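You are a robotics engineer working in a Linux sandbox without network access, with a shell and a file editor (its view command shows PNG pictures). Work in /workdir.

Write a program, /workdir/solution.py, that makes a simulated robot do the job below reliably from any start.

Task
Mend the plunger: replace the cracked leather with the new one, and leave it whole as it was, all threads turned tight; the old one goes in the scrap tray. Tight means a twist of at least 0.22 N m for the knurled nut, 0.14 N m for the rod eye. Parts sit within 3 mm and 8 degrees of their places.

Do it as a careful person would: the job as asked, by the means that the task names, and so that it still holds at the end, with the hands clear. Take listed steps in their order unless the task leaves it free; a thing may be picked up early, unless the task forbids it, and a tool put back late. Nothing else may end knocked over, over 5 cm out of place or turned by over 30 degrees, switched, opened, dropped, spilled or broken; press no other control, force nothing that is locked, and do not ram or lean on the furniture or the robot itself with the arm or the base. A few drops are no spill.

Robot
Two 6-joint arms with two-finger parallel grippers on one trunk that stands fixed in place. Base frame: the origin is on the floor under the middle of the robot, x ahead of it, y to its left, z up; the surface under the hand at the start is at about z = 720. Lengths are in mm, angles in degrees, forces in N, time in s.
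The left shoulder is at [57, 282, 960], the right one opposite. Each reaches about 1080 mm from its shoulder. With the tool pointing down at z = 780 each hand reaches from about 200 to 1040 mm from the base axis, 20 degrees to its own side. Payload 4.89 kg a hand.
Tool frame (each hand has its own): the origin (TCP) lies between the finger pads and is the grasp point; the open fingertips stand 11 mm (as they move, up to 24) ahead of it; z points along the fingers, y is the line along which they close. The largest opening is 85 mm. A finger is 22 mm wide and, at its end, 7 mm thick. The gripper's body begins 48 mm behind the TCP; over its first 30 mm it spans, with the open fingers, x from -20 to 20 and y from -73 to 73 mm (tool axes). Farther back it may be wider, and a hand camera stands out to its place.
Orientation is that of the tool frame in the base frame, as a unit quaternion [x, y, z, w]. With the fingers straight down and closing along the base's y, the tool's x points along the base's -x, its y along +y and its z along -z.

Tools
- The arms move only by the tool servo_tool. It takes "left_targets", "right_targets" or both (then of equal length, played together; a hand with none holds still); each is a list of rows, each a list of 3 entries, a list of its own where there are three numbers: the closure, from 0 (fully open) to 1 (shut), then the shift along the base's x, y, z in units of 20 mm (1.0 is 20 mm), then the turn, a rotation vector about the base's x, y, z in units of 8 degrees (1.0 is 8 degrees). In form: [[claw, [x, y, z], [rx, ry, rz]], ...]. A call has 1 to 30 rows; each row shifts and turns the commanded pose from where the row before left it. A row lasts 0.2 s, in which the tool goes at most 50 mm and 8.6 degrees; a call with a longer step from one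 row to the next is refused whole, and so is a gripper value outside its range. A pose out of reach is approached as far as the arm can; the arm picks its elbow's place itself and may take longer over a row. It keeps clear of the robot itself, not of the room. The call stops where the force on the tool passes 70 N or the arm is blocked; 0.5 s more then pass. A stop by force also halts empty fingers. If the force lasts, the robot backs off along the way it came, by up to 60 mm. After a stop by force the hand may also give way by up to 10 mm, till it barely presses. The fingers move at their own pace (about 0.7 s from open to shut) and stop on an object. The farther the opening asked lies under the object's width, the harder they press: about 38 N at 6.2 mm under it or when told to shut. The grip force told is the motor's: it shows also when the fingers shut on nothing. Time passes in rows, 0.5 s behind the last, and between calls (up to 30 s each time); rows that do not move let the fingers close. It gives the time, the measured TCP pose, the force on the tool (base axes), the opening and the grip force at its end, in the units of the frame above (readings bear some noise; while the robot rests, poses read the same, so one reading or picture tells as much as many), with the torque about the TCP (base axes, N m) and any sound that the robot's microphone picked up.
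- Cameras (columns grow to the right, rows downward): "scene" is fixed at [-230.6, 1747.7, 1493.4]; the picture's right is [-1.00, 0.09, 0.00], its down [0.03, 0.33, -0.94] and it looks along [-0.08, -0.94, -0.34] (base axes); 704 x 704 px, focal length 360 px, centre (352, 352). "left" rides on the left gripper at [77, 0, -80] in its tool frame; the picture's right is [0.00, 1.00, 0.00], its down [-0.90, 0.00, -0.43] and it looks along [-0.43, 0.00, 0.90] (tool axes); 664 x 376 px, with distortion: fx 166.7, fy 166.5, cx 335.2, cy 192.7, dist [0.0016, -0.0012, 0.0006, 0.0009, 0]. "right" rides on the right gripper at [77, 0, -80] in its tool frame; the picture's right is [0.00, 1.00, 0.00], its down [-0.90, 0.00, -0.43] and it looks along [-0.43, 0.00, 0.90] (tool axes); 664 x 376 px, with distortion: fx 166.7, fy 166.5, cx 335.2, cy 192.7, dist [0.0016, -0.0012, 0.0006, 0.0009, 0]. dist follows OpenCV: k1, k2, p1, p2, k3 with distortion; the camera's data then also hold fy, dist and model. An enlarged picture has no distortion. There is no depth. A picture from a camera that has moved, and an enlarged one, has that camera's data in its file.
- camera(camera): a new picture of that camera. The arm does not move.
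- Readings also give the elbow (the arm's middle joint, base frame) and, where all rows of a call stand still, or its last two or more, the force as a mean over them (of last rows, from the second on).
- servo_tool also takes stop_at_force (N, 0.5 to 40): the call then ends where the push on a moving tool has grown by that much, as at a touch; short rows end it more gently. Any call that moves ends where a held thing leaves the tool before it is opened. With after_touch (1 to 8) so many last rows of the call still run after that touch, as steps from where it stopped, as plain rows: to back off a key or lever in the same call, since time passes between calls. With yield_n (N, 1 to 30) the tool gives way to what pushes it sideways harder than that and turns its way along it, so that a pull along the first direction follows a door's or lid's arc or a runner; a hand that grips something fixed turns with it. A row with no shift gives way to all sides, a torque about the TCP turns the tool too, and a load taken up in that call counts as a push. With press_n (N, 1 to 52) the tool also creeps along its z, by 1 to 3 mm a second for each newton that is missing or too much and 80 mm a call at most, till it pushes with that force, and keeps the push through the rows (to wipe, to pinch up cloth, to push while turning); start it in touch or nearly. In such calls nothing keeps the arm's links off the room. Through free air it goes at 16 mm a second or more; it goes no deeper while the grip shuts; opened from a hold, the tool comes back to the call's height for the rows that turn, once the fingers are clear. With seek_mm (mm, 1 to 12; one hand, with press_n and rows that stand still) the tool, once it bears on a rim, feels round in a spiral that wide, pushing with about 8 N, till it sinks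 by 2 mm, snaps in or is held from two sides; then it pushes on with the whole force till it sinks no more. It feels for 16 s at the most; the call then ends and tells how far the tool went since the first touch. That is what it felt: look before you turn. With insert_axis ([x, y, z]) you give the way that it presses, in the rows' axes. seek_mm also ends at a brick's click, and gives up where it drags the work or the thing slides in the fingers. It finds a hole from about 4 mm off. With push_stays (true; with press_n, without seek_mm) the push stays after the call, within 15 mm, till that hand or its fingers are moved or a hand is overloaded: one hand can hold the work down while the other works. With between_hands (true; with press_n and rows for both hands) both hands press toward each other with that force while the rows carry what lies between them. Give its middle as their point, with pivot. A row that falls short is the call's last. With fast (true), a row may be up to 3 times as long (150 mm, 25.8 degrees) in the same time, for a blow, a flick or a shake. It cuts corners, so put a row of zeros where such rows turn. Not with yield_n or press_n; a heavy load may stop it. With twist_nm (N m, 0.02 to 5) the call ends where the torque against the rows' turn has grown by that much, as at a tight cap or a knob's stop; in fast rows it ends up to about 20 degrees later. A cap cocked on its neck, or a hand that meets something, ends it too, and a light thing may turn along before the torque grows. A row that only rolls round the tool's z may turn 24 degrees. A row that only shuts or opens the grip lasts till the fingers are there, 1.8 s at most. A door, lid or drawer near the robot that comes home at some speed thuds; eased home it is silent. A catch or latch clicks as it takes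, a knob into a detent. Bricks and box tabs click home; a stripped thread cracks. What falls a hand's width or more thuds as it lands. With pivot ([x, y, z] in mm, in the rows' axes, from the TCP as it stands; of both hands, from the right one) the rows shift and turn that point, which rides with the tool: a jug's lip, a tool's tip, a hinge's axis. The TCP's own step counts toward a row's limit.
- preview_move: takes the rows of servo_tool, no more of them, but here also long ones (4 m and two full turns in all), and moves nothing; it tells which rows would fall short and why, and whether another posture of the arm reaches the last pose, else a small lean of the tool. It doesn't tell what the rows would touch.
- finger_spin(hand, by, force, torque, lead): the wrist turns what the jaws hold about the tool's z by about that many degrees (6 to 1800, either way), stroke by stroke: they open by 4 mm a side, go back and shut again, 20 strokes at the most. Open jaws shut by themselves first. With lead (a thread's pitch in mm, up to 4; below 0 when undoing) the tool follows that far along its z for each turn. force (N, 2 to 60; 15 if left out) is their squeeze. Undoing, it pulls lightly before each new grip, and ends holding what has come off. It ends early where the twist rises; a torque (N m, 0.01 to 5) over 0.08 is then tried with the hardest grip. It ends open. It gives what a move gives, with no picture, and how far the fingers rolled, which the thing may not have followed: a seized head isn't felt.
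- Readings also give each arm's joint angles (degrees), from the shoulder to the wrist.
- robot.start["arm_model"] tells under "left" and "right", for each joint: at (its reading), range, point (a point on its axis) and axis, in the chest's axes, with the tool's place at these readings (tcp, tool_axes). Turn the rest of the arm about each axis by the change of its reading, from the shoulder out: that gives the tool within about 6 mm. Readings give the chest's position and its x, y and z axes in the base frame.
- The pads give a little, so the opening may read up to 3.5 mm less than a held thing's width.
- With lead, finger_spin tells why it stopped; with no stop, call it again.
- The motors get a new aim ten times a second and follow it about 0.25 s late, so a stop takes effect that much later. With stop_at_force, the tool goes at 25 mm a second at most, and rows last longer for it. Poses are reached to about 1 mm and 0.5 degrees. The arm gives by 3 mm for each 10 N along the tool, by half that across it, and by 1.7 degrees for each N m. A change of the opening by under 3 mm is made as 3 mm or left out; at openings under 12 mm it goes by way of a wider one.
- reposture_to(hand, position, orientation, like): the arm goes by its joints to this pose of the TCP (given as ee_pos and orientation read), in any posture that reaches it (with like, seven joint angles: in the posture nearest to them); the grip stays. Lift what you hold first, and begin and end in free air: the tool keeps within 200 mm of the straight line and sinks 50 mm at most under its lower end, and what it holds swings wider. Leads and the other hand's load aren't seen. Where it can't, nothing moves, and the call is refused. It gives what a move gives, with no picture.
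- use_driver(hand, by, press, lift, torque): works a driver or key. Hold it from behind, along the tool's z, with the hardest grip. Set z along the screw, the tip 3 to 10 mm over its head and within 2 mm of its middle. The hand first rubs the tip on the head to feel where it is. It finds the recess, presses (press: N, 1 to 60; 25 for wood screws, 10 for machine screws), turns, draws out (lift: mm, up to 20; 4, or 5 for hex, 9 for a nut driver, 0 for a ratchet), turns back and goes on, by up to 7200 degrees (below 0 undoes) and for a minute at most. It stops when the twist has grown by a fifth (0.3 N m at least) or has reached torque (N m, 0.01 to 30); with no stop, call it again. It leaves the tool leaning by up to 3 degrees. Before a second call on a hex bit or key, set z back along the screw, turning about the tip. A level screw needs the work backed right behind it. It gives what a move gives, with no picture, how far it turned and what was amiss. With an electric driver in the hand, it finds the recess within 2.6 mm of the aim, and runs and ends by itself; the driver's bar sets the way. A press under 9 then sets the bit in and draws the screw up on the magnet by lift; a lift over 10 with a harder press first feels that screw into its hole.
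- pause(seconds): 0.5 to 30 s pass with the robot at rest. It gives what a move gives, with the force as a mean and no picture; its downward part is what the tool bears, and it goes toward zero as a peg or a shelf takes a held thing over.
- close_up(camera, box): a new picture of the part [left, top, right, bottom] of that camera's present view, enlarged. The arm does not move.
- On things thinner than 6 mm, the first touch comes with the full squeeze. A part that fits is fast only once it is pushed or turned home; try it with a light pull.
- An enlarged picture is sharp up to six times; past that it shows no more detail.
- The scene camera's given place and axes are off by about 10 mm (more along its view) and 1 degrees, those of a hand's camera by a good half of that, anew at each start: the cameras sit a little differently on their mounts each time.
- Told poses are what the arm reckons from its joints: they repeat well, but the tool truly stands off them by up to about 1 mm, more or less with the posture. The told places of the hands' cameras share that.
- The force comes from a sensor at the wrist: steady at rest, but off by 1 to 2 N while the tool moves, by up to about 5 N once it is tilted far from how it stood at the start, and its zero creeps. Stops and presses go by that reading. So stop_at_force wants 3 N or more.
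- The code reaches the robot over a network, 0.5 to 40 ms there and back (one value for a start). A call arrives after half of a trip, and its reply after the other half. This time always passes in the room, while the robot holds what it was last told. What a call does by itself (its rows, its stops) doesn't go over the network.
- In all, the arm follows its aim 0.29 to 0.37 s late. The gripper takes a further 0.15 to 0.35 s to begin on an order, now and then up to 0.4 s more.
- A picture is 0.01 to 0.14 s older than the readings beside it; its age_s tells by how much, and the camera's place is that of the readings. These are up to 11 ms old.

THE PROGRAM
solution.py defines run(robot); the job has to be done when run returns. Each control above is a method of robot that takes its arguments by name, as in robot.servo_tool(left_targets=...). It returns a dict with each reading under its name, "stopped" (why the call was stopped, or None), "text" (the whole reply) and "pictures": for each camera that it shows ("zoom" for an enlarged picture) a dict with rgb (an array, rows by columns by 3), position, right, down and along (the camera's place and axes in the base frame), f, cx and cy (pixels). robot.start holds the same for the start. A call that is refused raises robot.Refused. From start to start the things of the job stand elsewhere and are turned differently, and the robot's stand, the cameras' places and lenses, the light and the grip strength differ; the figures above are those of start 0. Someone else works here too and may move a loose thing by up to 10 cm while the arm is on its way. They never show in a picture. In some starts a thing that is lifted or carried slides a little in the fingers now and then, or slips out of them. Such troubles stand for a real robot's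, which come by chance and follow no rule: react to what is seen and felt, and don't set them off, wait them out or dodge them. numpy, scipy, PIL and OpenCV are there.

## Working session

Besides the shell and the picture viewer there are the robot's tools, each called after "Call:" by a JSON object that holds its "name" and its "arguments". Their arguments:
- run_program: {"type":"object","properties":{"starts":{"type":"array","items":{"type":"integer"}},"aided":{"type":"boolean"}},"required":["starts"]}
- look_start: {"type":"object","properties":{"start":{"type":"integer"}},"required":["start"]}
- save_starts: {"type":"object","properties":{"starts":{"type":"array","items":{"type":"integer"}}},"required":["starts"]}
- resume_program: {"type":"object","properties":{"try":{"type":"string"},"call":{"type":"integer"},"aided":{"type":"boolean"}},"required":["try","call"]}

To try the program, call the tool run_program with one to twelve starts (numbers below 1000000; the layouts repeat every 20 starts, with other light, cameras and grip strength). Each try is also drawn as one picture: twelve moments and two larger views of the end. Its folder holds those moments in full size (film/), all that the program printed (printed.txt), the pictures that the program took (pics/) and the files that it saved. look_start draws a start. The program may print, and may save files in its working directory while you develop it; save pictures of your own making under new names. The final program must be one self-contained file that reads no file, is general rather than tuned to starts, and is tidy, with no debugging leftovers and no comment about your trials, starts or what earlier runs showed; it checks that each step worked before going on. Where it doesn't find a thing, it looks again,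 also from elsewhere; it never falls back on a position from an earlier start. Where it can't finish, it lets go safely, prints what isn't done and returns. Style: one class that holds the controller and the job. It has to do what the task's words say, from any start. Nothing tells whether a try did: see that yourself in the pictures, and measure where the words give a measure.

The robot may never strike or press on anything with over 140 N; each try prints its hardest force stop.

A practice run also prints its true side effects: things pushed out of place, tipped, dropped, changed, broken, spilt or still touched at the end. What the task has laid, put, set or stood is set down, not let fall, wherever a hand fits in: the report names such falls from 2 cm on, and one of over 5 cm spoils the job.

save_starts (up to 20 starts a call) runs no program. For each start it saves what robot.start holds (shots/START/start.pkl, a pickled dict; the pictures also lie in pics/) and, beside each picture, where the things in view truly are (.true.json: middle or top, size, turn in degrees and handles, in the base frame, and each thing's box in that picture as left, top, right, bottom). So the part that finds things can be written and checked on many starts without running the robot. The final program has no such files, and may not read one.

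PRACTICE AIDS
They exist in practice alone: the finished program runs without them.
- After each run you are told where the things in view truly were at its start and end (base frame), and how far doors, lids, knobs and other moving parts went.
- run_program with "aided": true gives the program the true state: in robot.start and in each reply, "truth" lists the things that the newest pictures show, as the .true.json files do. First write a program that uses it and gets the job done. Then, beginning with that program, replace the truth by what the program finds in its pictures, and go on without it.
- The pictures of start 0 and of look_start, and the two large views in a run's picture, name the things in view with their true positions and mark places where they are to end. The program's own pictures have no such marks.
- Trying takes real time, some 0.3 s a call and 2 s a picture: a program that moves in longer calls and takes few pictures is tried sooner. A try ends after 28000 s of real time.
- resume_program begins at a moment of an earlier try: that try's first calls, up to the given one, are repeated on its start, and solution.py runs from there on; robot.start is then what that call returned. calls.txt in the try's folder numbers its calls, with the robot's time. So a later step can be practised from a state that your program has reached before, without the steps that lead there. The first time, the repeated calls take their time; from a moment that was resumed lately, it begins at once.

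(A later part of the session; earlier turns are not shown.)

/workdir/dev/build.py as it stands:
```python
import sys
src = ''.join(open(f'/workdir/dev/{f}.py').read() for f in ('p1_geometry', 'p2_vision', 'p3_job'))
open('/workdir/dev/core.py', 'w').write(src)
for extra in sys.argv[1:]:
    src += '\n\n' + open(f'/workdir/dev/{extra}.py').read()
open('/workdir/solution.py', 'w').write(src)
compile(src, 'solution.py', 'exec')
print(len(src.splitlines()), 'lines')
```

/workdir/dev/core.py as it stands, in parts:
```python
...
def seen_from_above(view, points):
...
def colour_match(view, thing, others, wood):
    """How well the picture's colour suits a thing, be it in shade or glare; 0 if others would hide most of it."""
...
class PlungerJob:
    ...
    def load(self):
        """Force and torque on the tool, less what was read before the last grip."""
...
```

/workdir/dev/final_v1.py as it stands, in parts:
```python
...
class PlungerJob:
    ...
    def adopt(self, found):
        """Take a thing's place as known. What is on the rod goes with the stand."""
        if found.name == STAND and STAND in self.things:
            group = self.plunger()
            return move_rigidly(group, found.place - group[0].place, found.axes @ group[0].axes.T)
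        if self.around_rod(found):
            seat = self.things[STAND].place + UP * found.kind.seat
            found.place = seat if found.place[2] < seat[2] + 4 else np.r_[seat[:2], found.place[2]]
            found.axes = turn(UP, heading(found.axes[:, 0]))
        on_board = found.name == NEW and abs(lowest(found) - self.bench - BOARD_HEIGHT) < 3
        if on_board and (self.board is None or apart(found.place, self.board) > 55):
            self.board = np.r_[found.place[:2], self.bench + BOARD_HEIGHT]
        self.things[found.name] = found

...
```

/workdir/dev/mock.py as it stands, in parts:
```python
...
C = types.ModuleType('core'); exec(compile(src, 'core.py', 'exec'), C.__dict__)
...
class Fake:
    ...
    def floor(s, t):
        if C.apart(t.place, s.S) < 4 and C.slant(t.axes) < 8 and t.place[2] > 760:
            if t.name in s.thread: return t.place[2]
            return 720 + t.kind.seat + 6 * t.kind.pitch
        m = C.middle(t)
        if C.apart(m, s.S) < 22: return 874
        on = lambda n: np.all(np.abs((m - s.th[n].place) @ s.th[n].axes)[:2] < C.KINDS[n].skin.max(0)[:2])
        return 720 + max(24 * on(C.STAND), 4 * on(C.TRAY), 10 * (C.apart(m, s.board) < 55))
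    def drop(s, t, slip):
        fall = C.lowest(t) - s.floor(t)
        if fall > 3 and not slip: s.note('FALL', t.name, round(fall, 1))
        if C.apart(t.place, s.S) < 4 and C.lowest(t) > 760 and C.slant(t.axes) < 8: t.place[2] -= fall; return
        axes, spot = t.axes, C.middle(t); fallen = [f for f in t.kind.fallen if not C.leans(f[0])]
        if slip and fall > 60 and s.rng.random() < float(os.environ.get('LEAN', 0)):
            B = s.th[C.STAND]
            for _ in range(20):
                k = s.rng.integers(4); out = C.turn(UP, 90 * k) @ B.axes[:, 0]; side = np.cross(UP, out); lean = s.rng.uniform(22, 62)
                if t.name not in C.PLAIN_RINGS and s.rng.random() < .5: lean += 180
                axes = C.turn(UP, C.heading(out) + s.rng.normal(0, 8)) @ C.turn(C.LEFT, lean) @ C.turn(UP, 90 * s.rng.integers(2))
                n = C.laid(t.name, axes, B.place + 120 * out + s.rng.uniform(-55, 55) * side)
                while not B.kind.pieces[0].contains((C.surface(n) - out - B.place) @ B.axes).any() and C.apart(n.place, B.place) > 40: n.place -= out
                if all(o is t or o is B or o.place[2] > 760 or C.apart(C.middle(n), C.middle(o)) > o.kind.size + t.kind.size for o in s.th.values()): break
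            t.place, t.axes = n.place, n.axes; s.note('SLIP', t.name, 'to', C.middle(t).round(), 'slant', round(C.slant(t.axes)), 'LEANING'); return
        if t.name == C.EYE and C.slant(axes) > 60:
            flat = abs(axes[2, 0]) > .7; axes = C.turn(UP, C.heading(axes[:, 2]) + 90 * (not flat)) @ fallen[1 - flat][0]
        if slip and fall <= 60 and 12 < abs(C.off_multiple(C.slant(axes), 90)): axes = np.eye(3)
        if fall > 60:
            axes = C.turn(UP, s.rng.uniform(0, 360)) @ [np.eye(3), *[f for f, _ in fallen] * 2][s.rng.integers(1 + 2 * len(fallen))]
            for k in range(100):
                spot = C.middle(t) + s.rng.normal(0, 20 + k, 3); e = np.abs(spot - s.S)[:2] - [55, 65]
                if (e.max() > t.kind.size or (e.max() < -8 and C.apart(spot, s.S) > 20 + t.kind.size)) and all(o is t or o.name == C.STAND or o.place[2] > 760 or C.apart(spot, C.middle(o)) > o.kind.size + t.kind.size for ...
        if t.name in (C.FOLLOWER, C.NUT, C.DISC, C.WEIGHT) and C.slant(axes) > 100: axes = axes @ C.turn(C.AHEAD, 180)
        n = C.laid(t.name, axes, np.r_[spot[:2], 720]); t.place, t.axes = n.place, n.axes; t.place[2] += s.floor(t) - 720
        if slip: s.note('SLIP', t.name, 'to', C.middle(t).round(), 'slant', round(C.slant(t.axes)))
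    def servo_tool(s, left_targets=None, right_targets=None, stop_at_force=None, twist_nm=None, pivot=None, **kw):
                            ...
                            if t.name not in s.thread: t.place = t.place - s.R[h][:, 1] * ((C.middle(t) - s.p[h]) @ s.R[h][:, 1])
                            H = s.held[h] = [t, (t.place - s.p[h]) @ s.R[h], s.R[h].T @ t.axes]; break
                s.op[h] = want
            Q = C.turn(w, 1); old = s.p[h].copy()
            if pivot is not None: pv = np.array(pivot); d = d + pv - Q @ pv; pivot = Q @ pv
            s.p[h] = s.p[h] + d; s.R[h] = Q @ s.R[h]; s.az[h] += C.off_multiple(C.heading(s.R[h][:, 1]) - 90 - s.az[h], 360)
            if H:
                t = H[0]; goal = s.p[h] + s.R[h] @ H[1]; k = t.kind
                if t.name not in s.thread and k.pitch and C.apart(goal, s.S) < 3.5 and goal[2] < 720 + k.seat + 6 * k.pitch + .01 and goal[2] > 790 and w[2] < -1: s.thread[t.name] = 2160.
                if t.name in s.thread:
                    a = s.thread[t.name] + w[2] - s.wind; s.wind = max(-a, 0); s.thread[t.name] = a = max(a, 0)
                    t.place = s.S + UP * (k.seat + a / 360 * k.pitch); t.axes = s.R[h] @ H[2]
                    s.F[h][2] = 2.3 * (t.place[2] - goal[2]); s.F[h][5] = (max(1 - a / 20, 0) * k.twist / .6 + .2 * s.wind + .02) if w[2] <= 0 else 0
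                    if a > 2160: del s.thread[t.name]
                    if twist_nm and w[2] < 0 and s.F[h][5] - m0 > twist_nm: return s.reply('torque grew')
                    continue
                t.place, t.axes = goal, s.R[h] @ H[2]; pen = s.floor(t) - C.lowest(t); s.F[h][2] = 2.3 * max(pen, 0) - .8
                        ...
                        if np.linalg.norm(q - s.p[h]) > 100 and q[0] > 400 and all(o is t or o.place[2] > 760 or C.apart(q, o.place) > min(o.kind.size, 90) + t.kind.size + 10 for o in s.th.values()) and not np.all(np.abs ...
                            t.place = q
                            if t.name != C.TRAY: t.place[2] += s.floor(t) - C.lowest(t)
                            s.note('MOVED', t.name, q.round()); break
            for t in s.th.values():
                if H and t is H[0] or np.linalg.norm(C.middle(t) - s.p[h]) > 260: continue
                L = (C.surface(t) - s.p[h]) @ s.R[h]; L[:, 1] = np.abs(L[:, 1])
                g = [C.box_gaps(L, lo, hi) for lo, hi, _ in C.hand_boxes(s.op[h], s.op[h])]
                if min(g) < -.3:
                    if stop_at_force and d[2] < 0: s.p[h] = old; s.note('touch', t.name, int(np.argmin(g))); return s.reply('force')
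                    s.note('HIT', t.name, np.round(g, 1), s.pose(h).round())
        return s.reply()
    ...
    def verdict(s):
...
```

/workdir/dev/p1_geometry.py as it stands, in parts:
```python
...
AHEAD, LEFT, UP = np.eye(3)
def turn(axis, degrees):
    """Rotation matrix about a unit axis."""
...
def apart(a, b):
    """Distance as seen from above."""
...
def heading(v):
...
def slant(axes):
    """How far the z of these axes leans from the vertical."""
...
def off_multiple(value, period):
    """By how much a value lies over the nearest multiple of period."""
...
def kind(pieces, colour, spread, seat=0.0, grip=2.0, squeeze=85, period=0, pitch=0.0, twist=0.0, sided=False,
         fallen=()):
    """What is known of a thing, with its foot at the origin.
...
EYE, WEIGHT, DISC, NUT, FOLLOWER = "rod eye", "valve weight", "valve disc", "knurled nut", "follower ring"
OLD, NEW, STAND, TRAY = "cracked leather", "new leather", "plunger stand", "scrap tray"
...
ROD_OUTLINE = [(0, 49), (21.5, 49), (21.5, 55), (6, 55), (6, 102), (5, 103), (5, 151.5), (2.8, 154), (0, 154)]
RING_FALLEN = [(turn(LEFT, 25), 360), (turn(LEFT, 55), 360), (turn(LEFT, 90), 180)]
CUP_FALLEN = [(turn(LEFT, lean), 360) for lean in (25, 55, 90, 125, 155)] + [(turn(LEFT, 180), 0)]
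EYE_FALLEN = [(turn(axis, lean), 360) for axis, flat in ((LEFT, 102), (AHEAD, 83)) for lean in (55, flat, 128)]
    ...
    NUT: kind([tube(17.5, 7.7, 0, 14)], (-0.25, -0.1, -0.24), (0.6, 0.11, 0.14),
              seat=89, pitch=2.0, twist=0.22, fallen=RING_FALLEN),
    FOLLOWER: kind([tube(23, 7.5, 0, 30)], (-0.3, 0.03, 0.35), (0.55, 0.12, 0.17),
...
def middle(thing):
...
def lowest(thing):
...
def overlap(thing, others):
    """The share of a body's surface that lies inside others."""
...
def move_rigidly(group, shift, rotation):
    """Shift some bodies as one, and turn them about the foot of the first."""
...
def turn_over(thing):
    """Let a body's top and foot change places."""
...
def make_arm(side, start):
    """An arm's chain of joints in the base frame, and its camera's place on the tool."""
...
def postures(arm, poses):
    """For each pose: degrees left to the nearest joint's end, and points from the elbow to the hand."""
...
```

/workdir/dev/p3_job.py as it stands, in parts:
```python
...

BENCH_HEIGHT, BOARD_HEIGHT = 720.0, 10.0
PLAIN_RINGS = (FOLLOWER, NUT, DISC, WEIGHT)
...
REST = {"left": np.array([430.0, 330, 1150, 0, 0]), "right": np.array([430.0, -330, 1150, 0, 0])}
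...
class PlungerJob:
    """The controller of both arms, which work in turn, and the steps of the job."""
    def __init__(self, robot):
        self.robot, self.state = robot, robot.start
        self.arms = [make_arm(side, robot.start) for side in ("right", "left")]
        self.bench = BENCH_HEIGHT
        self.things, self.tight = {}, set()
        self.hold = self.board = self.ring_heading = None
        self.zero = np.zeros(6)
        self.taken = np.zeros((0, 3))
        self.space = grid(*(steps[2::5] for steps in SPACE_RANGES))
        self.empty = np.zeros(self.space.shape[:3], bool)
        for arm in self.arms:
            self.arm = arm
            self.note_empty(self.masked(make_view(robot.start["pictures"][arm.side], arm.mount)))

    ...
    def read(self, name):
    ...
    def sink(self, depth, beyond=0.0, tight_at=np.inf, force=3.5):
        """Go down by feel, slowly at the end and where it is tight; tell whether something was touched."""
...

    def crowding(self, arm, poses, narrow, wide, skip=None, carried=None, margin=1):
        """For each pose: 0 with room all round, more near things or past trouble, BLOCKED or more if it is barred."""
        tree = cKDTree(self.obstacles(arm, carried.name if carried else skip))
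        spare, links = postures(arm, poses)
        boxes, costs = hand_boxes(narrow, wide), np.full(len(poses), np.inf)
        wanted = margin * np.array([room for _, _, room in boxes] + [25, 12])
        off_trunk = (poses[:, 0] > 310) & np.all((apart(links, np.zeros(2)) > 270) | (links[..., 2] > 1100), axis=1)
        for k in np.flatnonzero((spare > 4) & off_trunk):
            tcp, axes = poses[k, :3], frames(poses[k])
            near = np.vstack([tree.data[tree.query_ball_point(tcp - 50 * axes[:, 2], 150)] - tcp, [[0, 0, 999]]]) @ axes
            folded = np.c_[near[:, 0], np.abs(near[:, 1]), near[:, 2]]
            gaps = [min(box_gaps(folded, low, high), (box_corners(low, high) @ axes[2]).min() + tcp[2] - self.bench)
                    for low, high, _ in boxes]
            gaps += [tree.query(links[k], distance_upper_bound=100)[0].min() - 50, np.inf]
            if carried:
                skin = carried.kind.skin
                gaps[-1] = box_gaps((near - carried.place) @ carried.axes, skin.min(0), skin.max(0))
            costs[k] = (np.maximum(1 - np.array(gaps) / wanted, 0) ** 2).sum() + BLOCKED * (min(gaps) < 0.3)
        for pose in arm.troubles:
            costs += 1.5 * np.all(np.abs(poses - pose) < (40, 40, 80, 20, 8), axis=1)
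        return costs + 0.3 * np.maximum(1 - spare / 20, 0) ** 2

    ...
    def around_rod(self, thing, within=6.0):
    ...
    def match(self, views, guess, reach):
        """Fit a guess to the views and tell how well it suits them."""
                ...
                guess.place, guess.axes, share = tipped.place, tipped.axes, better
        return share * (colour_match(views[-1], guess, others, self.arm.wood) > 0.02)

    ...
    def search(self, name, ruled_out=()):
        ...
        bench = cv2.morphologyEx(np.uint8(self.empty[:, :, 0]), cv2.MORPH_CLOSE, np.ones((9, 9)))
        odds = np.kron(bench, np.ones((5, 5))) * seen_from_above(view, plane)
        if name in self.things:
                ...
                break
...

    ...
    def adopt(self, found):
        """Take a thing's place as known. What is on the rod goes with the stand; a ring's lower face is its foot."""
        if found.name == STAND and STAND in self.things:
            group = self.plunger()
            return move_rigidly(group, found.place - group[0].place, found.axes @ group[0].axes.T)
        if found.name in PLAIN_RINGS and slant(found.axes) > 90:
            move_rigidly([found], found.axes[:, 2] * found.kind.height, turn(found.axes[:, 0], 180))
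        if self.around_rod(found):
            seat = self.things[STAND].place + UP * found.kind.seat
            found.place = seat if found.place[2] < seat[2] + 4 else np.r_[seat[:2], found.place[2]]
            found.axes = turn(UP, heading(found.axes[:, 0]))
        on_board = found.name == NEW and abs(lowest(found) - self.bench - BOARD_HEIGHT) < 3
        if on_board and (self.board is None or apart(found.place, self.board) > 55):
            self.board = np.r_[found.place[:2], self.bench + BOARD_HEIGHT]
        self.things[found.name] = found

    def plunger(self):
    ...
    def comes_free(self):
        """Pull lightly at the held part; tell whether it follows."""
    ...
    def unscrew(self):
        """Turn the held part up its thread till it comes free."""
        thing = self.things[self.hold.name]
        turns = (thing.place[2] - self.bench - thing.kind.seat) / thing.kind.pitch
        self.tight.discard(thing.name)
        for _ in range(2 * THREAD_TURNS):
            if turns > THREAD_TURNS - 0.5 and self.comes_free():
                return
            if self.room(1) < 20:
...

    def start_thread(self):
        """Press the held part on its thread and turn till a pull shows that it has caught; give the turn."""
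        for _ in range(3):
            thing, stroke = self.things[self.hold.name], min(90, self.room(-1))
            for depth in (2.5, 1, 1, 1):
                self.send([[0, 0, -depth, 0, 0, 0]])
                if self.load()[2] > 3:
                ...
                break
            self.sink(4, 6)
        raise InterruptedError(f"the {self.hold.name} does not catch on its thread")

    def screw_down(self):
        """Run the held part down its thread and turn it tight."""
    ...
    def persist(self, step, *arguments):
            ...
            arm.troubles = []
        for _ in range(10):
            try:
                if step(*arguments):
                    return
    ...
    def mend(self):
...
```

```bash
cd /workdir; python3 - <<'E'
def sub(p, pairs):
    s = open(p).read()
    for a, b in pairs:
        assert s.count(a) == 1, (s.count(a), a)
        s = s.replace(a, b)
    open(p, 'w').write(s)
sub('/workdir/dev/p1_geometry.py', [
('''RING_FALLEN = [(turn(LEFT, 25), 360), (turn(LEFT, 55), 360), (turn(LEFT, 90), 180)]
CUP_FALLEN = [(turn(LEFT, lean), 360) for lean in (25, 55, 90, 125, 155)] + [(turn(LEFT, 180), 0)]''',
'''RING_FALLEN = [(turn(LEFT, lean), 360) for lean in (22, 40, 58)] + [(turn(LEFT, 90), 180)]
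CUP_FALLEN = [(turn(LEFT, lean), 360) for lean in (22, 40, 60, 90, 120, 140, 158)] + [(turn(LEFT, 180), 0)]'''),
('''seat=89, pitch=2.0, twist=0.22, fallen=RING_FALLEN),''', '''seat=89, pitch=2.0, twist=0.22, sided=True, fallen=RING_FALLEN),'''),
])
sub('/workdir/dev/p3_job.py', [
('''BENCH_HEIGHT, BOARD_HEIGHT = 720.0, 10.0''', '''BENCH_HEIGHT, BENCH_HALF_LENGTH, BOARD_HEIGHT = 720.0, 560.0, 10.0'''),
('''    def crowding(self, arm, poses,''', '''    def short_of_ends(self, points, room):
        """Whether points keep this far from the bench's ends, where tall furniture may stand."""
        stand = self.things[STAND].place[1] if STAND in self.things else 0
        return np.abs(points[..., 1] - stand / 2) < BENCH_HALF_LENGTH + abs(stand) / 2 - room

    def crowding(self, arm, poses,'''),
('''        for k in np.flatnonzero((spare > 4) & off_trunk):''', '''        over_bench = self.short_of_ends(poses, 100) & self.short_of_ends(links, 50).all(axis=1)
        for k in np.flatnonzero((spare > 4) & off_trunk & over_bench):'''),
('''        return share * (colour_match(views[-1], guess, others, self.arm.wood) > 0.02)''',
'''        if guess.kind.seat:
            share -= 1.5 * overlap(guess, others)
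        return share * (colour_match(views[-1], guess, others, self.arm.wood) > 0.02)'''),
('''        odds = np.kron(bench, np.ones((5, 5))) * seen_from_above(view, plane)''',
'''        odds = np.kron(bench, np.ones((5, 5))) * seen_from_above(view, plane) * self.short_of_ends(plane, 60)'''),
('''        """Take a thing's place as known. What is on the rod goes with the stand; a ring's lower face is its foot."""
''', '''        """Take a thing's place as known. What is on the rod goes with the stand.

        A ring looks the same either way up: its upper face counts as its top, unless the nut is known to be over.
        """
'''),
('''        if found.name in PLAIN_RINGS and slant(found.axes) > 90:
            move_rigidly([found], found.axes[:, 2] * found.kind.height, turn(found.axes[:, 0], 180))
        if self.around_rod(found):''', '''        if self.around_rod(found):'''),
('''            found.axes = turn(UP, heading(found.axes[:, 0]))
''', '''            found.axes = turn(UP, heading(found.axes[:, 0]))
        elif found.name in PLAIN_RINGS:
            known_top = found.kind.sided * self.things[found.name].axes[:, 2]
            if found.axes[:, 2] @ (UP + 2 * known_top) < 0:
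                turn_over(found)
'''),
('''        """Press the held part on its thread and turn till a pull shows that it has caught; give the turn."""
''', '''        """Press the held part on its thread and turn till a pull shows that it has caught; give the turn.

        The nut only catches one way up, so where it just spins it is taken to be upside down.
        """
'''),
('''            self.sink(4, 6)
        raise InterruptedError(f"the {self.hold.name} does not catch''', '''            self.sink(4, 6)
        if self.hold.name == NUT and not cocked:
            turn_over(self.hold)
        raise InterruptedError(f"the {self.hold.name} does not catch'''),
('''        for _ in range(10):
            try:
                if step''', '''        for _ in range(16):
            try:
                if step'''),
])
sub('/workdir/dev/mock.py', [
('''        if t.name in (C.FOLLOWER, C.NUT, C.DISC, C.WEIGHT) and C.slant(axes) > 100''', '''        if t.name == C.NUT and fall > 60 and s.rng.random() < .5: axes = axes @ C.turn(C.AHEAD, 180)
        if t.name in (C.FOLLOWER, C.DISC, C.WEIGHT) and C.slant(axes) > 100'''),
('''        m = C.middle(t)
        if C.apart(m, s.S) < 22''', '''        m = C.middle(t)
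        if t.name == C.NUT and C.apart(m, s.S) < 4 and C.slant(t.axes) > 172 and t.place[2] > 760: return 720 + t.kind.seat
        if C.apart(m, s.S) < 22'''),
('''if t.name not in s.thread and k.pitch and C.apart(goal, s.S) < 3.5''', '''if t.name not in s.thread and k.pitch and C.slant(t.axes) < 20 and C.apart(goal, s.S) < 3.5'''),
('''C.lowest(t) > 760 and C.slant(t.axes) < 8: t.place[2] -= fall; return''', '''C.lowest(t) > 760 and abs(C.off_multiple(C.slant(t.axes), 180)) < 8: t.place[2] -= fall; return'''),
])
E
python3 dev/build.py; cat dev/fails.py
cat > dev/t39.py <<'E'
"""Mock: the nut is turned over behind the program's back once it lies on the bench."""
import sys; sys.path.insert(0, '/workdir/dev')
from mock import *
class J(C.PlungerJob):
    done = False
    def plan(s, name, goal):
        p = super().plan(name, goal)
        if name == C.NUT: print('%5.0f plan' % s.robot.t, name, goal, p and (p.arm.side, round(p.cost, 2), round(p.bearing), p.tilt, round(p.end)), 'believed', round(C.slant(s.things[name].axes)), 'true', round(C.slant(s.robot.th[name].axes)))
        if name == C.NEW and not s.done: s.done = True; C.turn_over(s.robot.th[C.NUT])
        return p
for n in sys.argv[1:]:
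    r = Fake(int(n) % 20, int(n), 0, 0); J(r).mend(); print('START', n, *r.verdict(), flush=True)
E
export OMP_NUM_THREADS=1; (python3 dev/t39.py 6 3 > /tmp/a.txt 2>&1 & python3 dev/t39.py 17 7 > /tmp/b.txt 2>&1; wait); cat /tmp/a.txt /tmp/b.txt
```

```text
1428 lines
import re, sys
tot = ok = slips = moves = 0
for f in sys.argv[1:]:
    buf=[]
    for l in open(f):
        buf.append(l.rstrip()[:130]); slips += 'SLIP' in l; moves += 'MOVED' in l
        if l.startswith('START'):
            tot += 1; ok += ' ok ' in l
            if 'FAILED' in l or any(k in b for b in buf for k in ('HIT', 'RAM', 'FALL', 'REACH')):
                seen = {}
                for b in buf:
                    if 'has taken' in b or 'slipped out' in b: continue
                    k=re.sub(r'\[mock \d+\]','',b); seen[k] = seen.get(k, 0) + 1
                for k, n in seen.items(): print(k, 'x%d' % n if n > 1 else '')
                print()
            buf=[]
    if buf: print('UNFINISHED', *buf[-6:], sep='\n')
print(ok, 'of', tot, 'slips', slips, 'moves', moves)
  168 plan knurled nut bench ('right', np.float64(0.68), -120, 0, 0) believed 0 true 0
  384 plan knurled nut rod ('right', np.float64(0.52), 6, 0, 0) believed 0 true 180
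   [mock 404] HIT follower ring [ -0.5  31.5  70.2 100.2  93.9] [650.  30. 831.   0.  -0.]
   [mock 405] HIT follower ring [ -0.5  31.5  70.1 100.1  93.8] [650.  30. 831.  -7.  -0.]
   [mock 405] HIT follower ring [ -0.5  31.5  70.1 100.1  93.8] [650.  30. 831. -15.  -0.]
   [mock 405] HIT follower ring [ -0.6  31.4  70.  100.   93.7] [650.  30. 831. -22.  -0.]
   [mock 405] HIT follower ring [ -0.6  31.4  70.  100.   93.7] [650.  30. 831. -30.  -0.]
   [mock 406] HIT follower ring [-0.7 31.3 69.9 99.9 93.7] [650.  30. 831. -37.  -0.]
   [mock 406] HIT follower ring [-0.7 31.3 69.9 99.9 93.6] [650.  30. 831. -45.  -0.]
   [mock 406] HIT follower ring [-0.8 31.2 69.9 99.9 93.6] [650.  30. 831. -52.  -0.]
   [mock 406] HIT follower ring [-0.8 31.2 69.8 99.8 93.6] [650.  30. 831. -60.  -0.]
   [mock 406] HIT follower ring [-0.8 31.2 69.8 99.8 93.5] [650.  30. 831. -67.  -0.]
   [mock 407] HIT follower ring [-0.9 31.1 69.7 99.7 93.5] [650.  30. 831. -75.  -0.]
   [mock 407] HIT follower ring [-0.9 31.1 69.7 99.7 93.4] [650.  30. 831. -82.  -0.]
   [mock 407] HIT follower ring [-1.  31.  69.7 99.7 93.4] [650.  30. 831. -90.  -0.]
   [mock 411] HIT follower ring [ -0.5  31.5  70.2 100.2  93.9] [650.  30. 831. -90.  -0.]
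   [mock 412] HIT follower ring [ -0.5  31.5  70.1 100.1  93.9] [650.  30. 831. -97.  -0.]
   [mock 412] HIT follower ring [ -0.5  31.5  70.1 100.1  93.8] [ 650.   30.  831. -105.   -0.]
   [mock 412] HIT follower ring [ -0.6  31.4  70.  100.   93.8] [ 650.   30.  831. -112.   -0.]
   [mock 412] HIT follower ring [ -0.6  31.4  70.  100.   93.8] [ 650.   30.  831. -119.   -0.]
   [mock 412] HIT follower ring [ -0.7  31.3  70.  100.   93.7] [ 650.   30.  831. -126.   -0.]
   [mock 413] HIT follower ring [-0.7 31.3 69.9 99.9 93.7] [ 650.   30.  831. -134.   -0.]
   [mock 413] HIT follower ring [-0.7 31.3 69.9 99.9 93.7] [ 650.   30.  831. -141.   -0.]
Trying again: the knurled nut does not catch on its thread.
  433 plan knurled nut bench ('right', np.float64(3.73), -75, 48, -42) believed 180 true 180
  454 plan knurled nut bench ('right', np.float64(0.41), 105, -35, 55) believed 90 true 90
  480 plan knurled nut rod ('right', np.float64(0.51), 105, 0, 0) believed 0 true 0
The knurled nut has taken a twist of 0.68 N m.
The rod eye has taken a twist of 0.58 N m.
The plunger is mended, and the old leather lies in the scrap tray.
START 6 ok t 747 calls 372 pics 107 ring -2
  171 plan knurled nut bench ('right', np.float64(0.68), -120, 0, 0) believed 0 true 0
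  392 plan knurled nut rod ('right', np.float64(0.52), 7, 0, 0) believed 0 true 180
   [mock 412] HIT follower ring [ -0.5  31.5  70.1 100.1  93.9] [750.  70. 831.   0.   0.]
   [mock 413] HIT follower ring [ -0.5  31.5  70.1 100.1  93.8] [750.  70. 831.  -7.   0.]
   [mock 413] HIT follower ring [ -0.6  31.4  70.1 100.1  93.8] [750.  70. 831. -15.   0.]
   [mock 413] HIT follower ring [ -0.6  31.4  70.  100.   93.7] [750.  70. 831. -22.   0.]
   [mock 413] HIT follower ring [ -0.6  31.4  70.  100.   93.7] [750.  70. 831. -30.   0.]
   [mock 413] HIT follower ring [-0.7 31.3 69.9 99.9 93.7] [750.  70. 831. -37.   0.]
   [mock 414] HIT follower ring [-0.7 31.3 69.9 99.9 93.6] [750.  70. 831. -45.   0.]
   [mock 414] HIT follower ring [-0.8 31.2 69.9 99.9 93.6] [750.  70. 831. -52.   0.]
   [mock 414] HIT follower ring [-0.8 31.2 69.8 99.8 93.5] [750.  70. 831. -60.   0.]
   [mock 414] HIT follower ring [-0.8 31.2 69.8 99.8 93.5] [750.  70. 831. -67.   0.]
   [mock 414] HIT follower ring [-0.9 31.1 69.7 99.7 93.5] [750.  70. 831. -75.   0.]
   [mock 415] HIT follower ring [-0.9 31.1 69.7 99.7 93.4] [750.  70. 831. -82.   0.]
   [mock 415] HIT follower ring [-1.  31.  69.6 99.6 93.4] [750.  70. 831. -90.   0.]
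   [mock 419] HIT follower ring [ -0.5  31.5  70.1 100.1  93.9] [750.  70. 831. -90.   0.]
   [mock 419] HIT follower ring [ -0.5  31.5  70.1 100.1  93.9] [750.  70. 831. -97.   0.]
   [mock 420] HIT follower ring [ -0.6  31.4  70.1 100.1  93.8] [ 750.   70.  831. -105.    0.]
   [mock 420] HIT follower ring [ -0.6  31.4  70.  100.   93.8] [ 750.   70.  831. -112.    0.]
   [mock 420] HIT follower ring [ -0.6  31.4  70.  100.   93.7] [ 750.   70.  831. -120.    0.]
   [mock 420] HIT follower ring [-0.7 31.3 69.9 99.9 93.7] [ 750.   70.  831. -127.    0.]
   [mock 420] HIT follower ring [-0.7 31.3 69.9 99.9 93.7] [ 750.   70.  831. -134.    0.]
   [mock 421] HIT follower ring [-0.8 31.2 69.9 99.9 93.6] [ 750.   70.  831. -142.    0.]
Trying again: the knurled nut does not catch on its thread.
  440 plan knurled nut bench ('right', np.float64(3.85), -45, -35, 55) believed 180 true 180
  462 plan knurled nut bench ('right', np.float64(0.3), -45, -35, 55) believed 90 true 90
  483 plan knurled nut rod ('right', np.float64(0.52), -45, 0, 0) believed 0 true 0
The knurled nut has taken a twist of 0.66 N m.
The rod eye has taken a twist of 0.57 N m.
The plunger is mended, and the old leather lies in the scrap tray.
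START 3 ok t 753 calls 373 pics 99 ring 179
  167 plan knurled nut bench ('right', np.float64(0.68), -120, 0, 0) believed 0 true 0
  386 plan knurled nut rod ('right', np.float64(0.52), -5, 0, 0) believed 0 true 180
   [mock 405] HIT follower ring [ -0.5  31.5  70.1 100.1  93.8] [650. -20. 831.  -0.   0.]
   [mock 406] HIT follower ring [ -0.6  31.4  70.  100.   93.8] [650. -20. 831.  -8.   0.]
   [mock 406] HIT follower ring [ -0.6  31.4  70.  100.   93.7] [650. -20. 831. -15.   0.]
   [mock 406] HIT follower ring [ -0.6  31.4  70.  100.   93.7] [650. -20. 831. -23.   0.]
   [mock 406] HIT follower ring [-0.7 31.3 69.9 99.9 93.7] [650. -20. 831. -30.   0.]
   [mock 406] HIT follower ring [-0.7 31.3 69.9 99.9 93.6] [650. -20. 831. -38.   0.]
   [mock 407] HIT follower ring [-0.8 31.2 69.8 99.8 93.6] [650. -20. 831. -45.   0.]
   [mock 407] HIT follower ring [-0.8 31.2 69.8 99.8 93.6] [650. -20. 831. -53.   0.]
   [mock 407] HIT follower ring [-0.9 31.1 69.8 99.8 93.5] [650. -20. 831. -60.   0.]
   [mock 407] HIT follower ring [-0.9 31.1 69.7 99.7 93.5] [650. -20. 831. -68.   0.]
   [mock 407] HIT follower ring [-0.9 31.1 69.7 99.7 93.5] [650. -20. 831. -75.   0.]
   [mock 408] HIT follower ring [-1.  31.  69.6 99.6 93.4] [650. -20. 831. -83.   0.]
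   [mock 408] HIT follower ring [-1.  31.  69.6 99.6 93.4] [650. -20. 831. -90.   0.]
   [mock 412] HIT follower ring [ -0.5  31.5  70.1 100.1  93.9] [650. -20. 831. -90.   0.]
   [mock 412] HIT follower ring [ -0.6  31.4  70.  100.   93.8] [650. -20. 831. -98.   0.]
   [mock 413] HIT follower ring [ -0.6  31.4  70.  100.   93.8] [ 650.  -20.  831. -106.    0.]
   [mock 413] HIT follower ring [ -0.7  31.3  70.  100.   93.7] [ 650.  -20.  831. -113.    0.]
   [mock 413] HIT follower ring [-0.7 31.3 69.9 99.9 93.7] [ 650.  -20.  831. -121.    0.]
   [mock 413] HIT follower ring [-0.7 31.3 69.9 99.9 93.7] [ 650.  -20.  831. -129.    0.]
   [mock 413] HIT follower ring [-0.8 31.2 69.8 99.8 93.6] [ 650.  -20.  831. -137.    0.]
   [mock 414] HIT follower ring [-0.8 31.2 69.8 99.8 93.6] [ 650.  -20.  831. -145.    0.]
Trying again: the knurled nut does not catch on its thread.
  434 plan knurled nut bench ('right', np.float64(3.73), -75, 48, -42) believed 180 true 180
  455 plan knurled nut bench ('right', np.float64(0.41), 105, -35, 55) believed 90 true 90
  481 plan knurled nut rod ('right', np.float64(0.51), 105, 0, 0) believed 0 true 0
The knurled nut has taken a twist of 0.67 N m.
The rod eye has taken a twist of 0.58 N m.
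The plunger is mended, and the old leather lies in the scrap tray.
START 17 ok t 748 calls 372 pics 102 ring -2
  167 plan knurled nut bench ('right', np.float64(0.67), -135, 0, 0) believed 0 true 0
  388 plan knurled nut rod ('right', np.float64(0.52), -7, 0, 0) believed 0 true 180
   [mock 408] HIT follower ring [ -0.5  31.5  70.1 100.1  93.9] [ 700. -170.  831.    0.   -0.]
   [mock 409] HIT follower ring [ -0.5  31.5  70.1 100.1  93.8] [ 700. -170.  831.   -7.   -0.]
   [mock 409] HIT follower ring [ -0.6  31.4  70.  100.   93.8] [ 700. -170.  831.  -15.   -0.]
   [mock 409] HIT follower ring [ -0.6  31.4  70.  100.   93.7] [ 700. -170.  831.  -22.   -0.]
   [mock 409] HIT follower ring [-0.7 31.3 69.9 99.9 93.7] [ 700. -170.  831.  -30.   -0.]
   [mock 409] HIT follower ring [-0.7 31.3 69.9 99.9 93.6] [ 700. -170.  831.  -37.   -0.]
   [mock 410] HIT follower ring [-0.8 31.2 69.9 99.9 93.6] [ 700. -170.  831.  -45.   -0.]
   [mock 410] HIT follower ring [-0.8 31.2 69.8 99.8 93.6] [ 700. -170.  831.  -52.   -0.]
   [mock 410] HIT follower ring [-0.8 31.2 69.8 99.8 93.5] [ 700. -170.  831.  -60.   -0.]
   [mock 410] HIT follower ring [-0.9 31.1 69.7 99.7 93.5] [ 700. -170.  831.  -67.   -0.]
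   [mock 410] HIT follower ring [-0.9 31.1 69.7 99.7 93.5] [ 700. -170.  831.  -75.   -0.]
   [mock 411] HIT follower ring [-1.  31.  69.7 99.7 93.4] [ 700. -170.  831.  -82.   -0.]
   [mock 411] HIT follower ring [-1.  31.  69.6 99.6 93.4] [ 700. -170.  831.  -90.   -0.]
   [mock 415] HIT follower ring [ -0.5  31.5  70.1 100.1  93.9] [ 700. -170.  831.  -90.   -0.]
   [mock 415] HIT follower ring [ -0.5  31.5  70.1 100.1  93.8] [ 700. -170.  831.  -98.   -0.]
   [mock 415] HIT follower ring [ -0.6  31.4  70.  100.   93.8] [ 700. -170.  831. -105.   -0.]
   [mock 416] HIT follower ring [ -0.6  31.4  70.  100.   93.8] [ 700. -170.  831. -113.   -0.]
   [mock 416] HIT follower ring [-0.7 31.3 69.9 99.9 93.7] [ 700. -170.  831. -120.   -0.]
   [mock 416] HIT follower ring [-0.7 31.3 69.9 99.9 93.7] [ 700. -170.  831. -128.   -0.]
   [mock 416] HIT follower ring [-0.8 31.2 69.9 99.9 93.7] [ 700. -170.  831. -135.   -0.]
   [mock 416] HIT follower ring [-0.8 31.2 69.8 99.8 93.6] [ 700. -170.  831. -143.   -0.]
   [mock 417] HIT follower ring [-0.8 31.2 69.8 99.8 93.6] [ 700. -170.  831. -150.   -0.]
   [mock 417] HIT follower ring [-0.9 31.1 69.7 99.7 93.5] [ 700. -170.  831. -158.   -0.]
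Trying again: the knurled nut does not catch on its thread.
  437 plan knurled nut bench ('right', np.float64(3.74), -75, 48, -42) believed 180 true 180
  458 plan knurled nut bench ('right', np.float64(0.41), 105, -35, 55) believed 90 true 90
  484 plan knurled nut rod ('right', np.float64(0.51), 105, 0, 0) believed 0 true 0
The knurled nut has taken a twist of 0.65 N m.
The rod eye has taken a twist of 0.57 N m.
The plunger is mended, and the old leather lies in the scrap tray.
START 7 ok t 751 calls 373 pics 103 ring -2
```

```bash
cd /workdir; cat > /tmp/sub.py <<'E'
def sub(p, pairs):
    s = open(p).read()
    for a, b in pairs:
        assert s.count(a) == 1, (s.count(a), a)
        s = s.replace(a, b)
    open(p, 'w').write(s)
E
python3 - <<'E'
exec(open('/tmp/sub.py').read())
sub('/workdir/dev/p3_job.py', [
('''self.things, self.tight = {}, set()''', '''self.things, self.tight = {}, {NUT, EYE}'''),
('''        thing = self.things[self.hold.name]
        turns = (thing.place[2] - self.bench - thing.kind.seat) / thing.kind.pitch
        self.tight.discard(thing.name)
''', '''        thing = self.things[self.hold.name]
        if thing.name not in self.tight and self.comes_free():
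            return
        turns = (thing.place[2] - self.bench - thing.kind.seat) / thing.kind.pitch
        self.tight.discard(thing.name)
'''),
])
sub('/workdir/dev/mock.py', [
('''                if min(g) < -.3:''', '''                if min(g) < (-1.5 if H and H[0].name == C.NUT else -.3):'''),
])
E
python3 dev/build.py; export OMP_NUM_THREADS=1
(SLIP=0.12 MOVE=0.15 LEAN=0.4 python3 dev/mock.py $(seq 300 309) > /tmp/a.txt 2>&1 & SLIP=0.12 MOVE=0.15 LEAN=0.4 python3 dev/mock.py $(seq 310 319) > /tmp/b.txt 2>&1; wait); python3 dev/fails.py /tmp/a.txt /tmp/b.txt
```

```text
1430 lines
Still running in the background as job /tmp/bash_jobs.1000/b7a2b7792528 (pid 5040).
```

```bash
cd /workdir; cat /tmp/bash_jobs.1000/b7a2b7792528/rc 2>/dev/null; cat /tmp/bash_jobs.1000/b7a2b7792528/stdout; pgrep -af mock.py; grep -h START /tmp/a.txt /tmp/b.txt; grep -n "self.tight" dev/p3_job.py; cmp dev/core.py solution.py && echo "solution.py is the clean build"
```

```text
0
1430 lines
Giving up: the plunger stand is nowhere to be seen. Not done: rod eye to the bench; valve weight to the bench; valve disc to the b 
The hand stays where it is: the right hand has no free way. 
START 302 FAILED t 1 calls 1 pics 12 ring 0 real 21 

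    MOVED rod eye [550. -68. 720.] 
    HIT rod eye [ 7.9 -7.1 21.9 52.1 55.5] [ 560. -120.  745.   -0.    0.] 
    HIT rod eye [ 7.9 -7.1 26.6 56.8 59.4] [ 560. -120.  750.   -0.    0.] 
    HIT rod eye [ 7.9 -5.3 31.3 61.5 63.4] [ 560. -120.  754.   -0.    0.] 
    HIT rod eye [ 8.  -1.1 36.  66.2 67.6] [ 560. -120.  759.   -0.    0.] 
    SLIP knurled nut to [413. -53. 727.] slant 180 
    MOVED valve disc [511. 137. 720.] 
    MOVED new leather [ 783. -193.  720.] 
Trying again: the new leather is not where it was seen. 
    SLIP new leather to [ 731. -141.  730.] slant 0 
Trying again: the knurled nut does not catch on its thread. 
    MOVED rod eye [537.  -6. 720.] 
    SLIP valve weight to [773. -34. 737.] slant 40 LEANING 
    SLIP valve weight to [ 561. -112.  729.] slant 0 
The plunger is mended, and the old leather lies in the scrap tray. 
START 304 ok t 831 calls 414 pics 146 ring -2 real 100 

    MOVED new leather [ 647. -407.  720.] 
    SLIP rod eye to [ 510. -102.  745.] slant 0 
    SLIP follower ring to [422.  -2. 743.] slant 90 
    HIT new leather [-1.7 21.1 52.4 81.1 73.6] [ 645. -120.  816.   -0.  -35.] 
    MOVED rod eye [508. -88. 720.] 
    SLIP valve weight to [ 661. -203.  736.] slant 37 LEANING 
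The plunger is mended, and the old leather lies in the scrap tray. 
START 319 ok t 715 calls 355 pics 127 ring -2 real 90 

19 of 20 slips 28 moves 30
START 300 ok t 690 calls 344 pics 111 ring -2 real 60
START 301 ok t 656 calls 324 pics 100 ring -2 real 51
START 302 FAILED t 1 calls 1 pics 12 ring 0 real 21
START 303 ok t 697 calls 343 pics 98 ring 178 real 62
START 304 ok t 831 calls 414 pics 146 ring -2 real 100
START 305 ok t 716 calls 357 pics 120 ring 178 real 82
START 306 ok t 752 calls 374 pics 118 ring -2 real 80
START 307 ok t 672 calls 334 pics 105 ring -1 real 79
START 308 ok t 744 calls 369 pics 124 ring -2 real 85
START 309 ok t 699 calls 347 pics 115 ring -2 real 86
START 310 ok t 694 calls 345 pics 115 ring 178 real 74
START 311 ok t 697 calls 350 pics 119 ring -2 real 78
START 312 ok t 678 calls 334 pics 104 ring -2 real 65
START 313 ok t 715 calls 350 pics 132 ring -1 real 86
START 314 ok t 668 calls 327 pics 100 ring 178 real 62
START 315 ok t 665 calls 330 pics 103 ring -1 real 58
START 316 ok t 683 calls 342 pics 113 ring -2 real 78
START 317 ok t 696 calls 347 pics 107 ring -2 real 78
START 318 ok t 675 calls 335 pics 103 ring -1 real 69
START 319 ok t 715 calls 355 pics 127 ring -2 real 90
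24:        self.things, self.tight = {}, {NUT, EYE}
632:        if thing.name not in self.tight and self.comes_free():
635:        self.tight.discard(thing.name)
683:            tight = snug and self.tighten()
688:                return self.tight.add(name)
826:            return seated and not askew and (thing.name in self.tight or not thing.kind.pitch)
solution.py is the clean build
```

```bash
cd /workdir; cat > dev/t40.py <<'E'
import glob, pickle, json, sys, numpy as np
sys.path.insert(0, 'dev'); import core as C
for f in sorted(glob.glob('shots/*/start.pkl'), key=lambda f: (int(f.split('/')[1]) % 20, int(f.split('/')[1]))):
    d = pickle.load(open(f, 'rb')); n = int(f.split('/')[1]); out = []
    for h in ('left', 'right'):
        a = C.make_arm(h, d); p = np.r_[d[h + '_ee_pos'], 0, 0]; L = C.postures(a, p[None])[1][0]
        out.append('%s tcp %s links y %4.0f..%4.0f' % (h[0], p[:3].round(), L[:, 1].min(), L[:, 1].max()))
    print(n % 20, n, *out)
E
python3 dev/t40.py
```

```text
0 0 l tcp [ 592.  275. 1155.] links y  275.. 411 r tcp [ 532. -177. 1181.] links y -397..-177
1 1 l tcp [ 545.  134. 1148.] links y  133.. 383 r tcp [ 488. -276. 1141.] links y -413..-276
2 2 l tcp [ 541.  147. 1152.] links y  147.. 388 r tcp [ 623. -438. 1150.] links y -534..-411
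3 3 l tcp [ 539.  251. 1136.] links y  251.. 410 r tcp [ 536. -164. 1114.] links y -394..-164
3 23 l tcp [ 576.  325. 1112.] links y  318.. 444 r tcp [ 606. -209. 1101.] links y -396..-209
3 43 l tcp [ 503.  248. 1191.] links y  248.. 412 r tcp [ 515. -220. 1172.] links y -408..-220
3 63 l tcp [ 494.  266. 1169.] links y  266.. 413 r tcp [ 525. -197. 1111.] links y -403..-197
3 83 l tcp [ 656.  328. 1094.] links y  321.. 447 r tcp [ 578. -257. 1160.] links y -408..-257
3 103 l tcp [ 508.  236. 1175.] links y  236.. 410 r tcp [ 542. -144. 1132.] links y -387..-144
3 123 l tcp [ 675.  413. 1089.] links y  393.. 517 r tcp [ 632. -244. 1091.] links y -403..-244
4 4 l tcp [ 532.  177. 1104.] links y  177.. 397 r tcp [ 534. -168. 1179.] links y -395..-168
5 5 l tcp [ 458.  125. 1198.] links y  125.. 400 r tcp [ 482. -287. 1163.] links y -414..-287
5 25 l tcp [ 467.   85. 1174.] links y   85.. 385 r tcp [ 552. -326. 1177.] links y -444..-318
6 6 l tcp [ 492.  269. 1113.] links y  269.. 413 r tcp [ 541. -144. 1097.] links y -387..-144
7 7 l tcp [ 550.  112. 1127.] links y  112.. 375 r tcp [ 481. -380. 1095.] links y -481..-358
7 47 l tcp [ 544.  135. 1154.] links y  135.. 384 r tcp [ 477. -295. 1105.] links y -420..-293
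8 8 l tcp [ 517.  215. 1120.] links y  215.. 407 r tcp [ 519. -211. 1150.] links y -406..-211
8 68 l tcp [ 521.  206. 1175.] links y  206.. 405 r tcp [ 491. -272. 1177.] links y -413..-272
9 9 l tcp [ 467.   81. 1153.] links y   81.. 384 r tcp [ 625. -365. 1132.] links y -476..-351
9 89 l tcp [ 533.  172. 1134.] links y  172.. 396 r tcp [ 463. -315. 1180.] links y -435..-308
10 10 l tcp [ 516.  222. 1124.] links y  222.. 408 r tcp [ 499. -254. 1107.] links y -412..-254
10 110 l tcp [ 583.  195. 1117.] links y  195.. 395 r tcp [ 633. -371. 1102.] links y -482..-356
11 11 l tcp [ 542.  143. 1111.] links y  143.. 387 r tcp [ 579. -234. 1094.] links y -404..-234
11 131 l tcp [ 606.  247. 1127.] links y  247.. 405 r tcp [ 520. -209. 1147.] links y -406..-209
12 12 l tcp [ 524.  200. 1182.] links y  200.. 404 r tcp [ 522. -204. 1190.] links y -404..-204
12 152 l tcp [ 537.  161. 1139.] links y  161.. 393 r tcp [ 587. -353. 1173.] links y -466..-340
13 13 l tcp [ 506.  240. 1179.] links y  240.. 411 r tcp [ 574. -235. 1152.] links y -405..-235
14 14 l tcp [ 518.  215. 1139.] links y  215.. 407 r tcp [ 514. -223. 1104.] links y -408..-223
14 34 l tcp [ 545.  288. 1144.] links y  288.. 415 r tcp [ 540. -153. 1150.] links y -390..-153
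14 54 l tcp [ 511.  231. 1134.] links y  231.. 410 r tcp [ 587. -220. 1122.] links y -400..-220
14 74 l tcp [ 489.  275. 1165.] links y  275.. 413 r tcp [ 528. -189. 1160.] links y -401..-189
14 94 l tcp [ 582.  312. 1189.] links y  307.. 434 r tcp [ 544. -135. 1093.] links y -383..-135
14 114 l tcp [ 646.  363. 1100.] links y  350.. 476 r tcp [ 539. -154. 1130.] links y -390..-153
14 134 l tcp [ 541.  290. 1125.] links y  289.. 416 r tcp [ 531. -179. 1158.] links y -398..-179
15 15 l tcp [ 529.  186. 1139.] links y  186.. 400 r tcp [ 603. -238. 1134.] links y -403..-238
16 16 l tcp [ 527.  192. 1159.] links y  192.. 402 r tcp [ 523. -298. 1092.] links y -423..-296
17 17 l tcp [ 578.  234. 1156.] links y  234.. 404 r tcp [ 526. -194. 1167.] links y -402..-194
18 18 l tcp [ 596.  377. 1101.] links y  360.. 485 r tcp [ 534. -173. 1166.] links y -396..-173
18 178 l tcp [ 482.  286. 1162.] links y  286.. 413 r tcp [ 538. -157. 1100.] links y -391..-157
19 19 l tcp [ 545.  130. 1144.] links y  130.. 382 r tcp [ 591. -408. 1121.] links y -509..-385
```

```bash
cd /workdir; python3 - <<'E'
exec(open('/tmp/sub.py').read())
sub('/workdir/dev/p3_job.py', [
('''        self.bench = BENCH_HEIGHT
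''', '''        self.bench = BENCH_HEIGHT
        self.between_hands = np.mean([robot.start[arm.side + "_ee_pos"] for arm in self.arms], axis=0)
'''),
('''        stand = self.things[STAND].place[1] if STAND in self.things else 0
        return np.abs(points[..., 1] - stand / 2) < BENCH_HALF_LENGTH + abs(stand) / 2 - room
''', '''        centre = (self.things[STAND].place if STAND in self.things else self.between_hands)[1]
        reach = BENCH_HALF_LENGTH - room
        return (points[..., 1] > min(centre, 0) - reach) & (points[..., 1] < max(centre, 0) + reach)
'''),
])
E
python3 dev/build.py
cat > dev/t41.py <<'E'
"""Every recorded pose of the earlier runs, and every saved start pose, against the zone."""
import glob, pickle, json, sys, re, ast, numpy as np
sys.path.insert(0, 'dev'); import core as C
from types import SimpleNamespace as N
S = {}
for n in range(20):
    for f in glob.glob(f'shots/{n}/pics/000_*.true.json'):
        for t in json.load(open(f))['things']:
            if t['name'] == 'cracked leather': S[n] = np.array(t['centre'])
def spare(j, arm, P):
    L = C.postures(arm, P)[1]
    return next((k for k in range(-200, 400, 5) if not (C.PlungerJob.short_of_ends(j, P, 100 + k).all() and C.PlungerJob.short_of_ends(j, L, 50 + k).all())), 400) - 5
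worst = []
for f in glob.glob('shots/*/start.pkl'):
    d = pickle.load(open(f, 'rb')); n = int(f.split('/')[1]); mid = np.mean([d['left_ee_pos'], d['right_ee_pos']], 0)
    for h in ('left', 'right'):
        a = C.make_arm(h, d)
        for P in (np.r_[d[h + '_ee_pos'], 0, 0][None], C.REST[h][None]):
            worst += [(spare(N(things=T, between_hands=mid), a, P), n, h, bool(T), P[0, 1]) for T in ({}, {C.STAND: N(place=S[n % 20])})]
print('start/rest poses, least spare:', sorted(worst)[:4], [w for w in sorted(worst) if abs(w[4]) != 330][:3])
d = pickle.load(open('shots/0/start.pkl', 'rb')); arms = {h[0]: C.make_arm(h, d) for h in ('left', 'right')}; res = []
for run in sorted(glob.glob('runs/02*_*') + glob.glob('runs/030_*')):
    try: lines = open(run + '/log.txt').readlines()
    except OSError: continue
    P = {'l': [], 'r': []}
    for line in lines:
        m = re.match(r' *([\d.]+)     \S+ ([rl]) \d+ \[.*?\] -> (\[.*?\]) F', line)
        if m: P[m[2]].append(ast.literal_eval(m[3]))
    j = N(things={C.STAND: N(place=S[int(run.split('start')[1]) % 20])})
    res.append((min(spare(j, arms[h], np.array(p)) for h, p in P.items() if p), run[5:]))
print(len(res), sorted(res)[:14])
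E
python3 dev/t41.py
```

```text
1432 lines
start/rest poses, least spare: [(50, 18, 'left', True, np.float64(377.4)), (60, 123, 'left', True, np.float64(413.3)), (65, 0, 'left', True, np.float64(330.0)), (65, 0, 'right', False, np.float64(-330.0))] [(50, 18, 'left', True, np.float64(377.4)), (60, 123, 'left', True, np.float64(413.3)), (75, 123, 'left', False, np.float64(413.3))]
52 [(-95, '030_start9707'), (-70, '029_start7914'), (15, '020_start157'), (50, '029_start7401'), (65, '020_start140'), (65, '020_start147'), (65, '020_start150'), (65, '020_start155'), (65, '020_start156'), (65, '020_start158'), (65, '020_start159'), (65, '024_start201'), (65, '024_start202'), (65, '024_start203')]
```

```bash
cd /workdir; export OMP_NUM_THREADS=1
(SLIP=0.12 MOVE=0.15 LEAN=0.4 python3 dev/mock.py 302 322 19 > /tmp/a.txt 2>&1 & SLIP=0.12 MOVE=0.15 LEAN=0.4 python3 dev/mock.py 7 18 9 > /tmp/b.txt 2>&1; wait); python3 dev/fails.py /tmp/a.txt /tmp/b.txt; cat dev/build.py; python3 dev/build.py hooks leaners
```

```text
6 of 6 slips 7 moves 6
import sys
src = ''.join(open(f'/workdir/dev/{f}.py').read() for f in ('p1_geometry', 'p2_vision', 'p3_job'))
open('/workdir/dev/core.py', 'w').write(src)
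for extra in sys.argv[1:]:
    src += '\n\n' + open(f'/workdir/dev/{extra}.py').read()
open('/workdir/solution.py', 'w').write(src)
compile(src, 'solution.py', 'exec')
print(len(src.splitlines()), 'lines')
1543 lines
```

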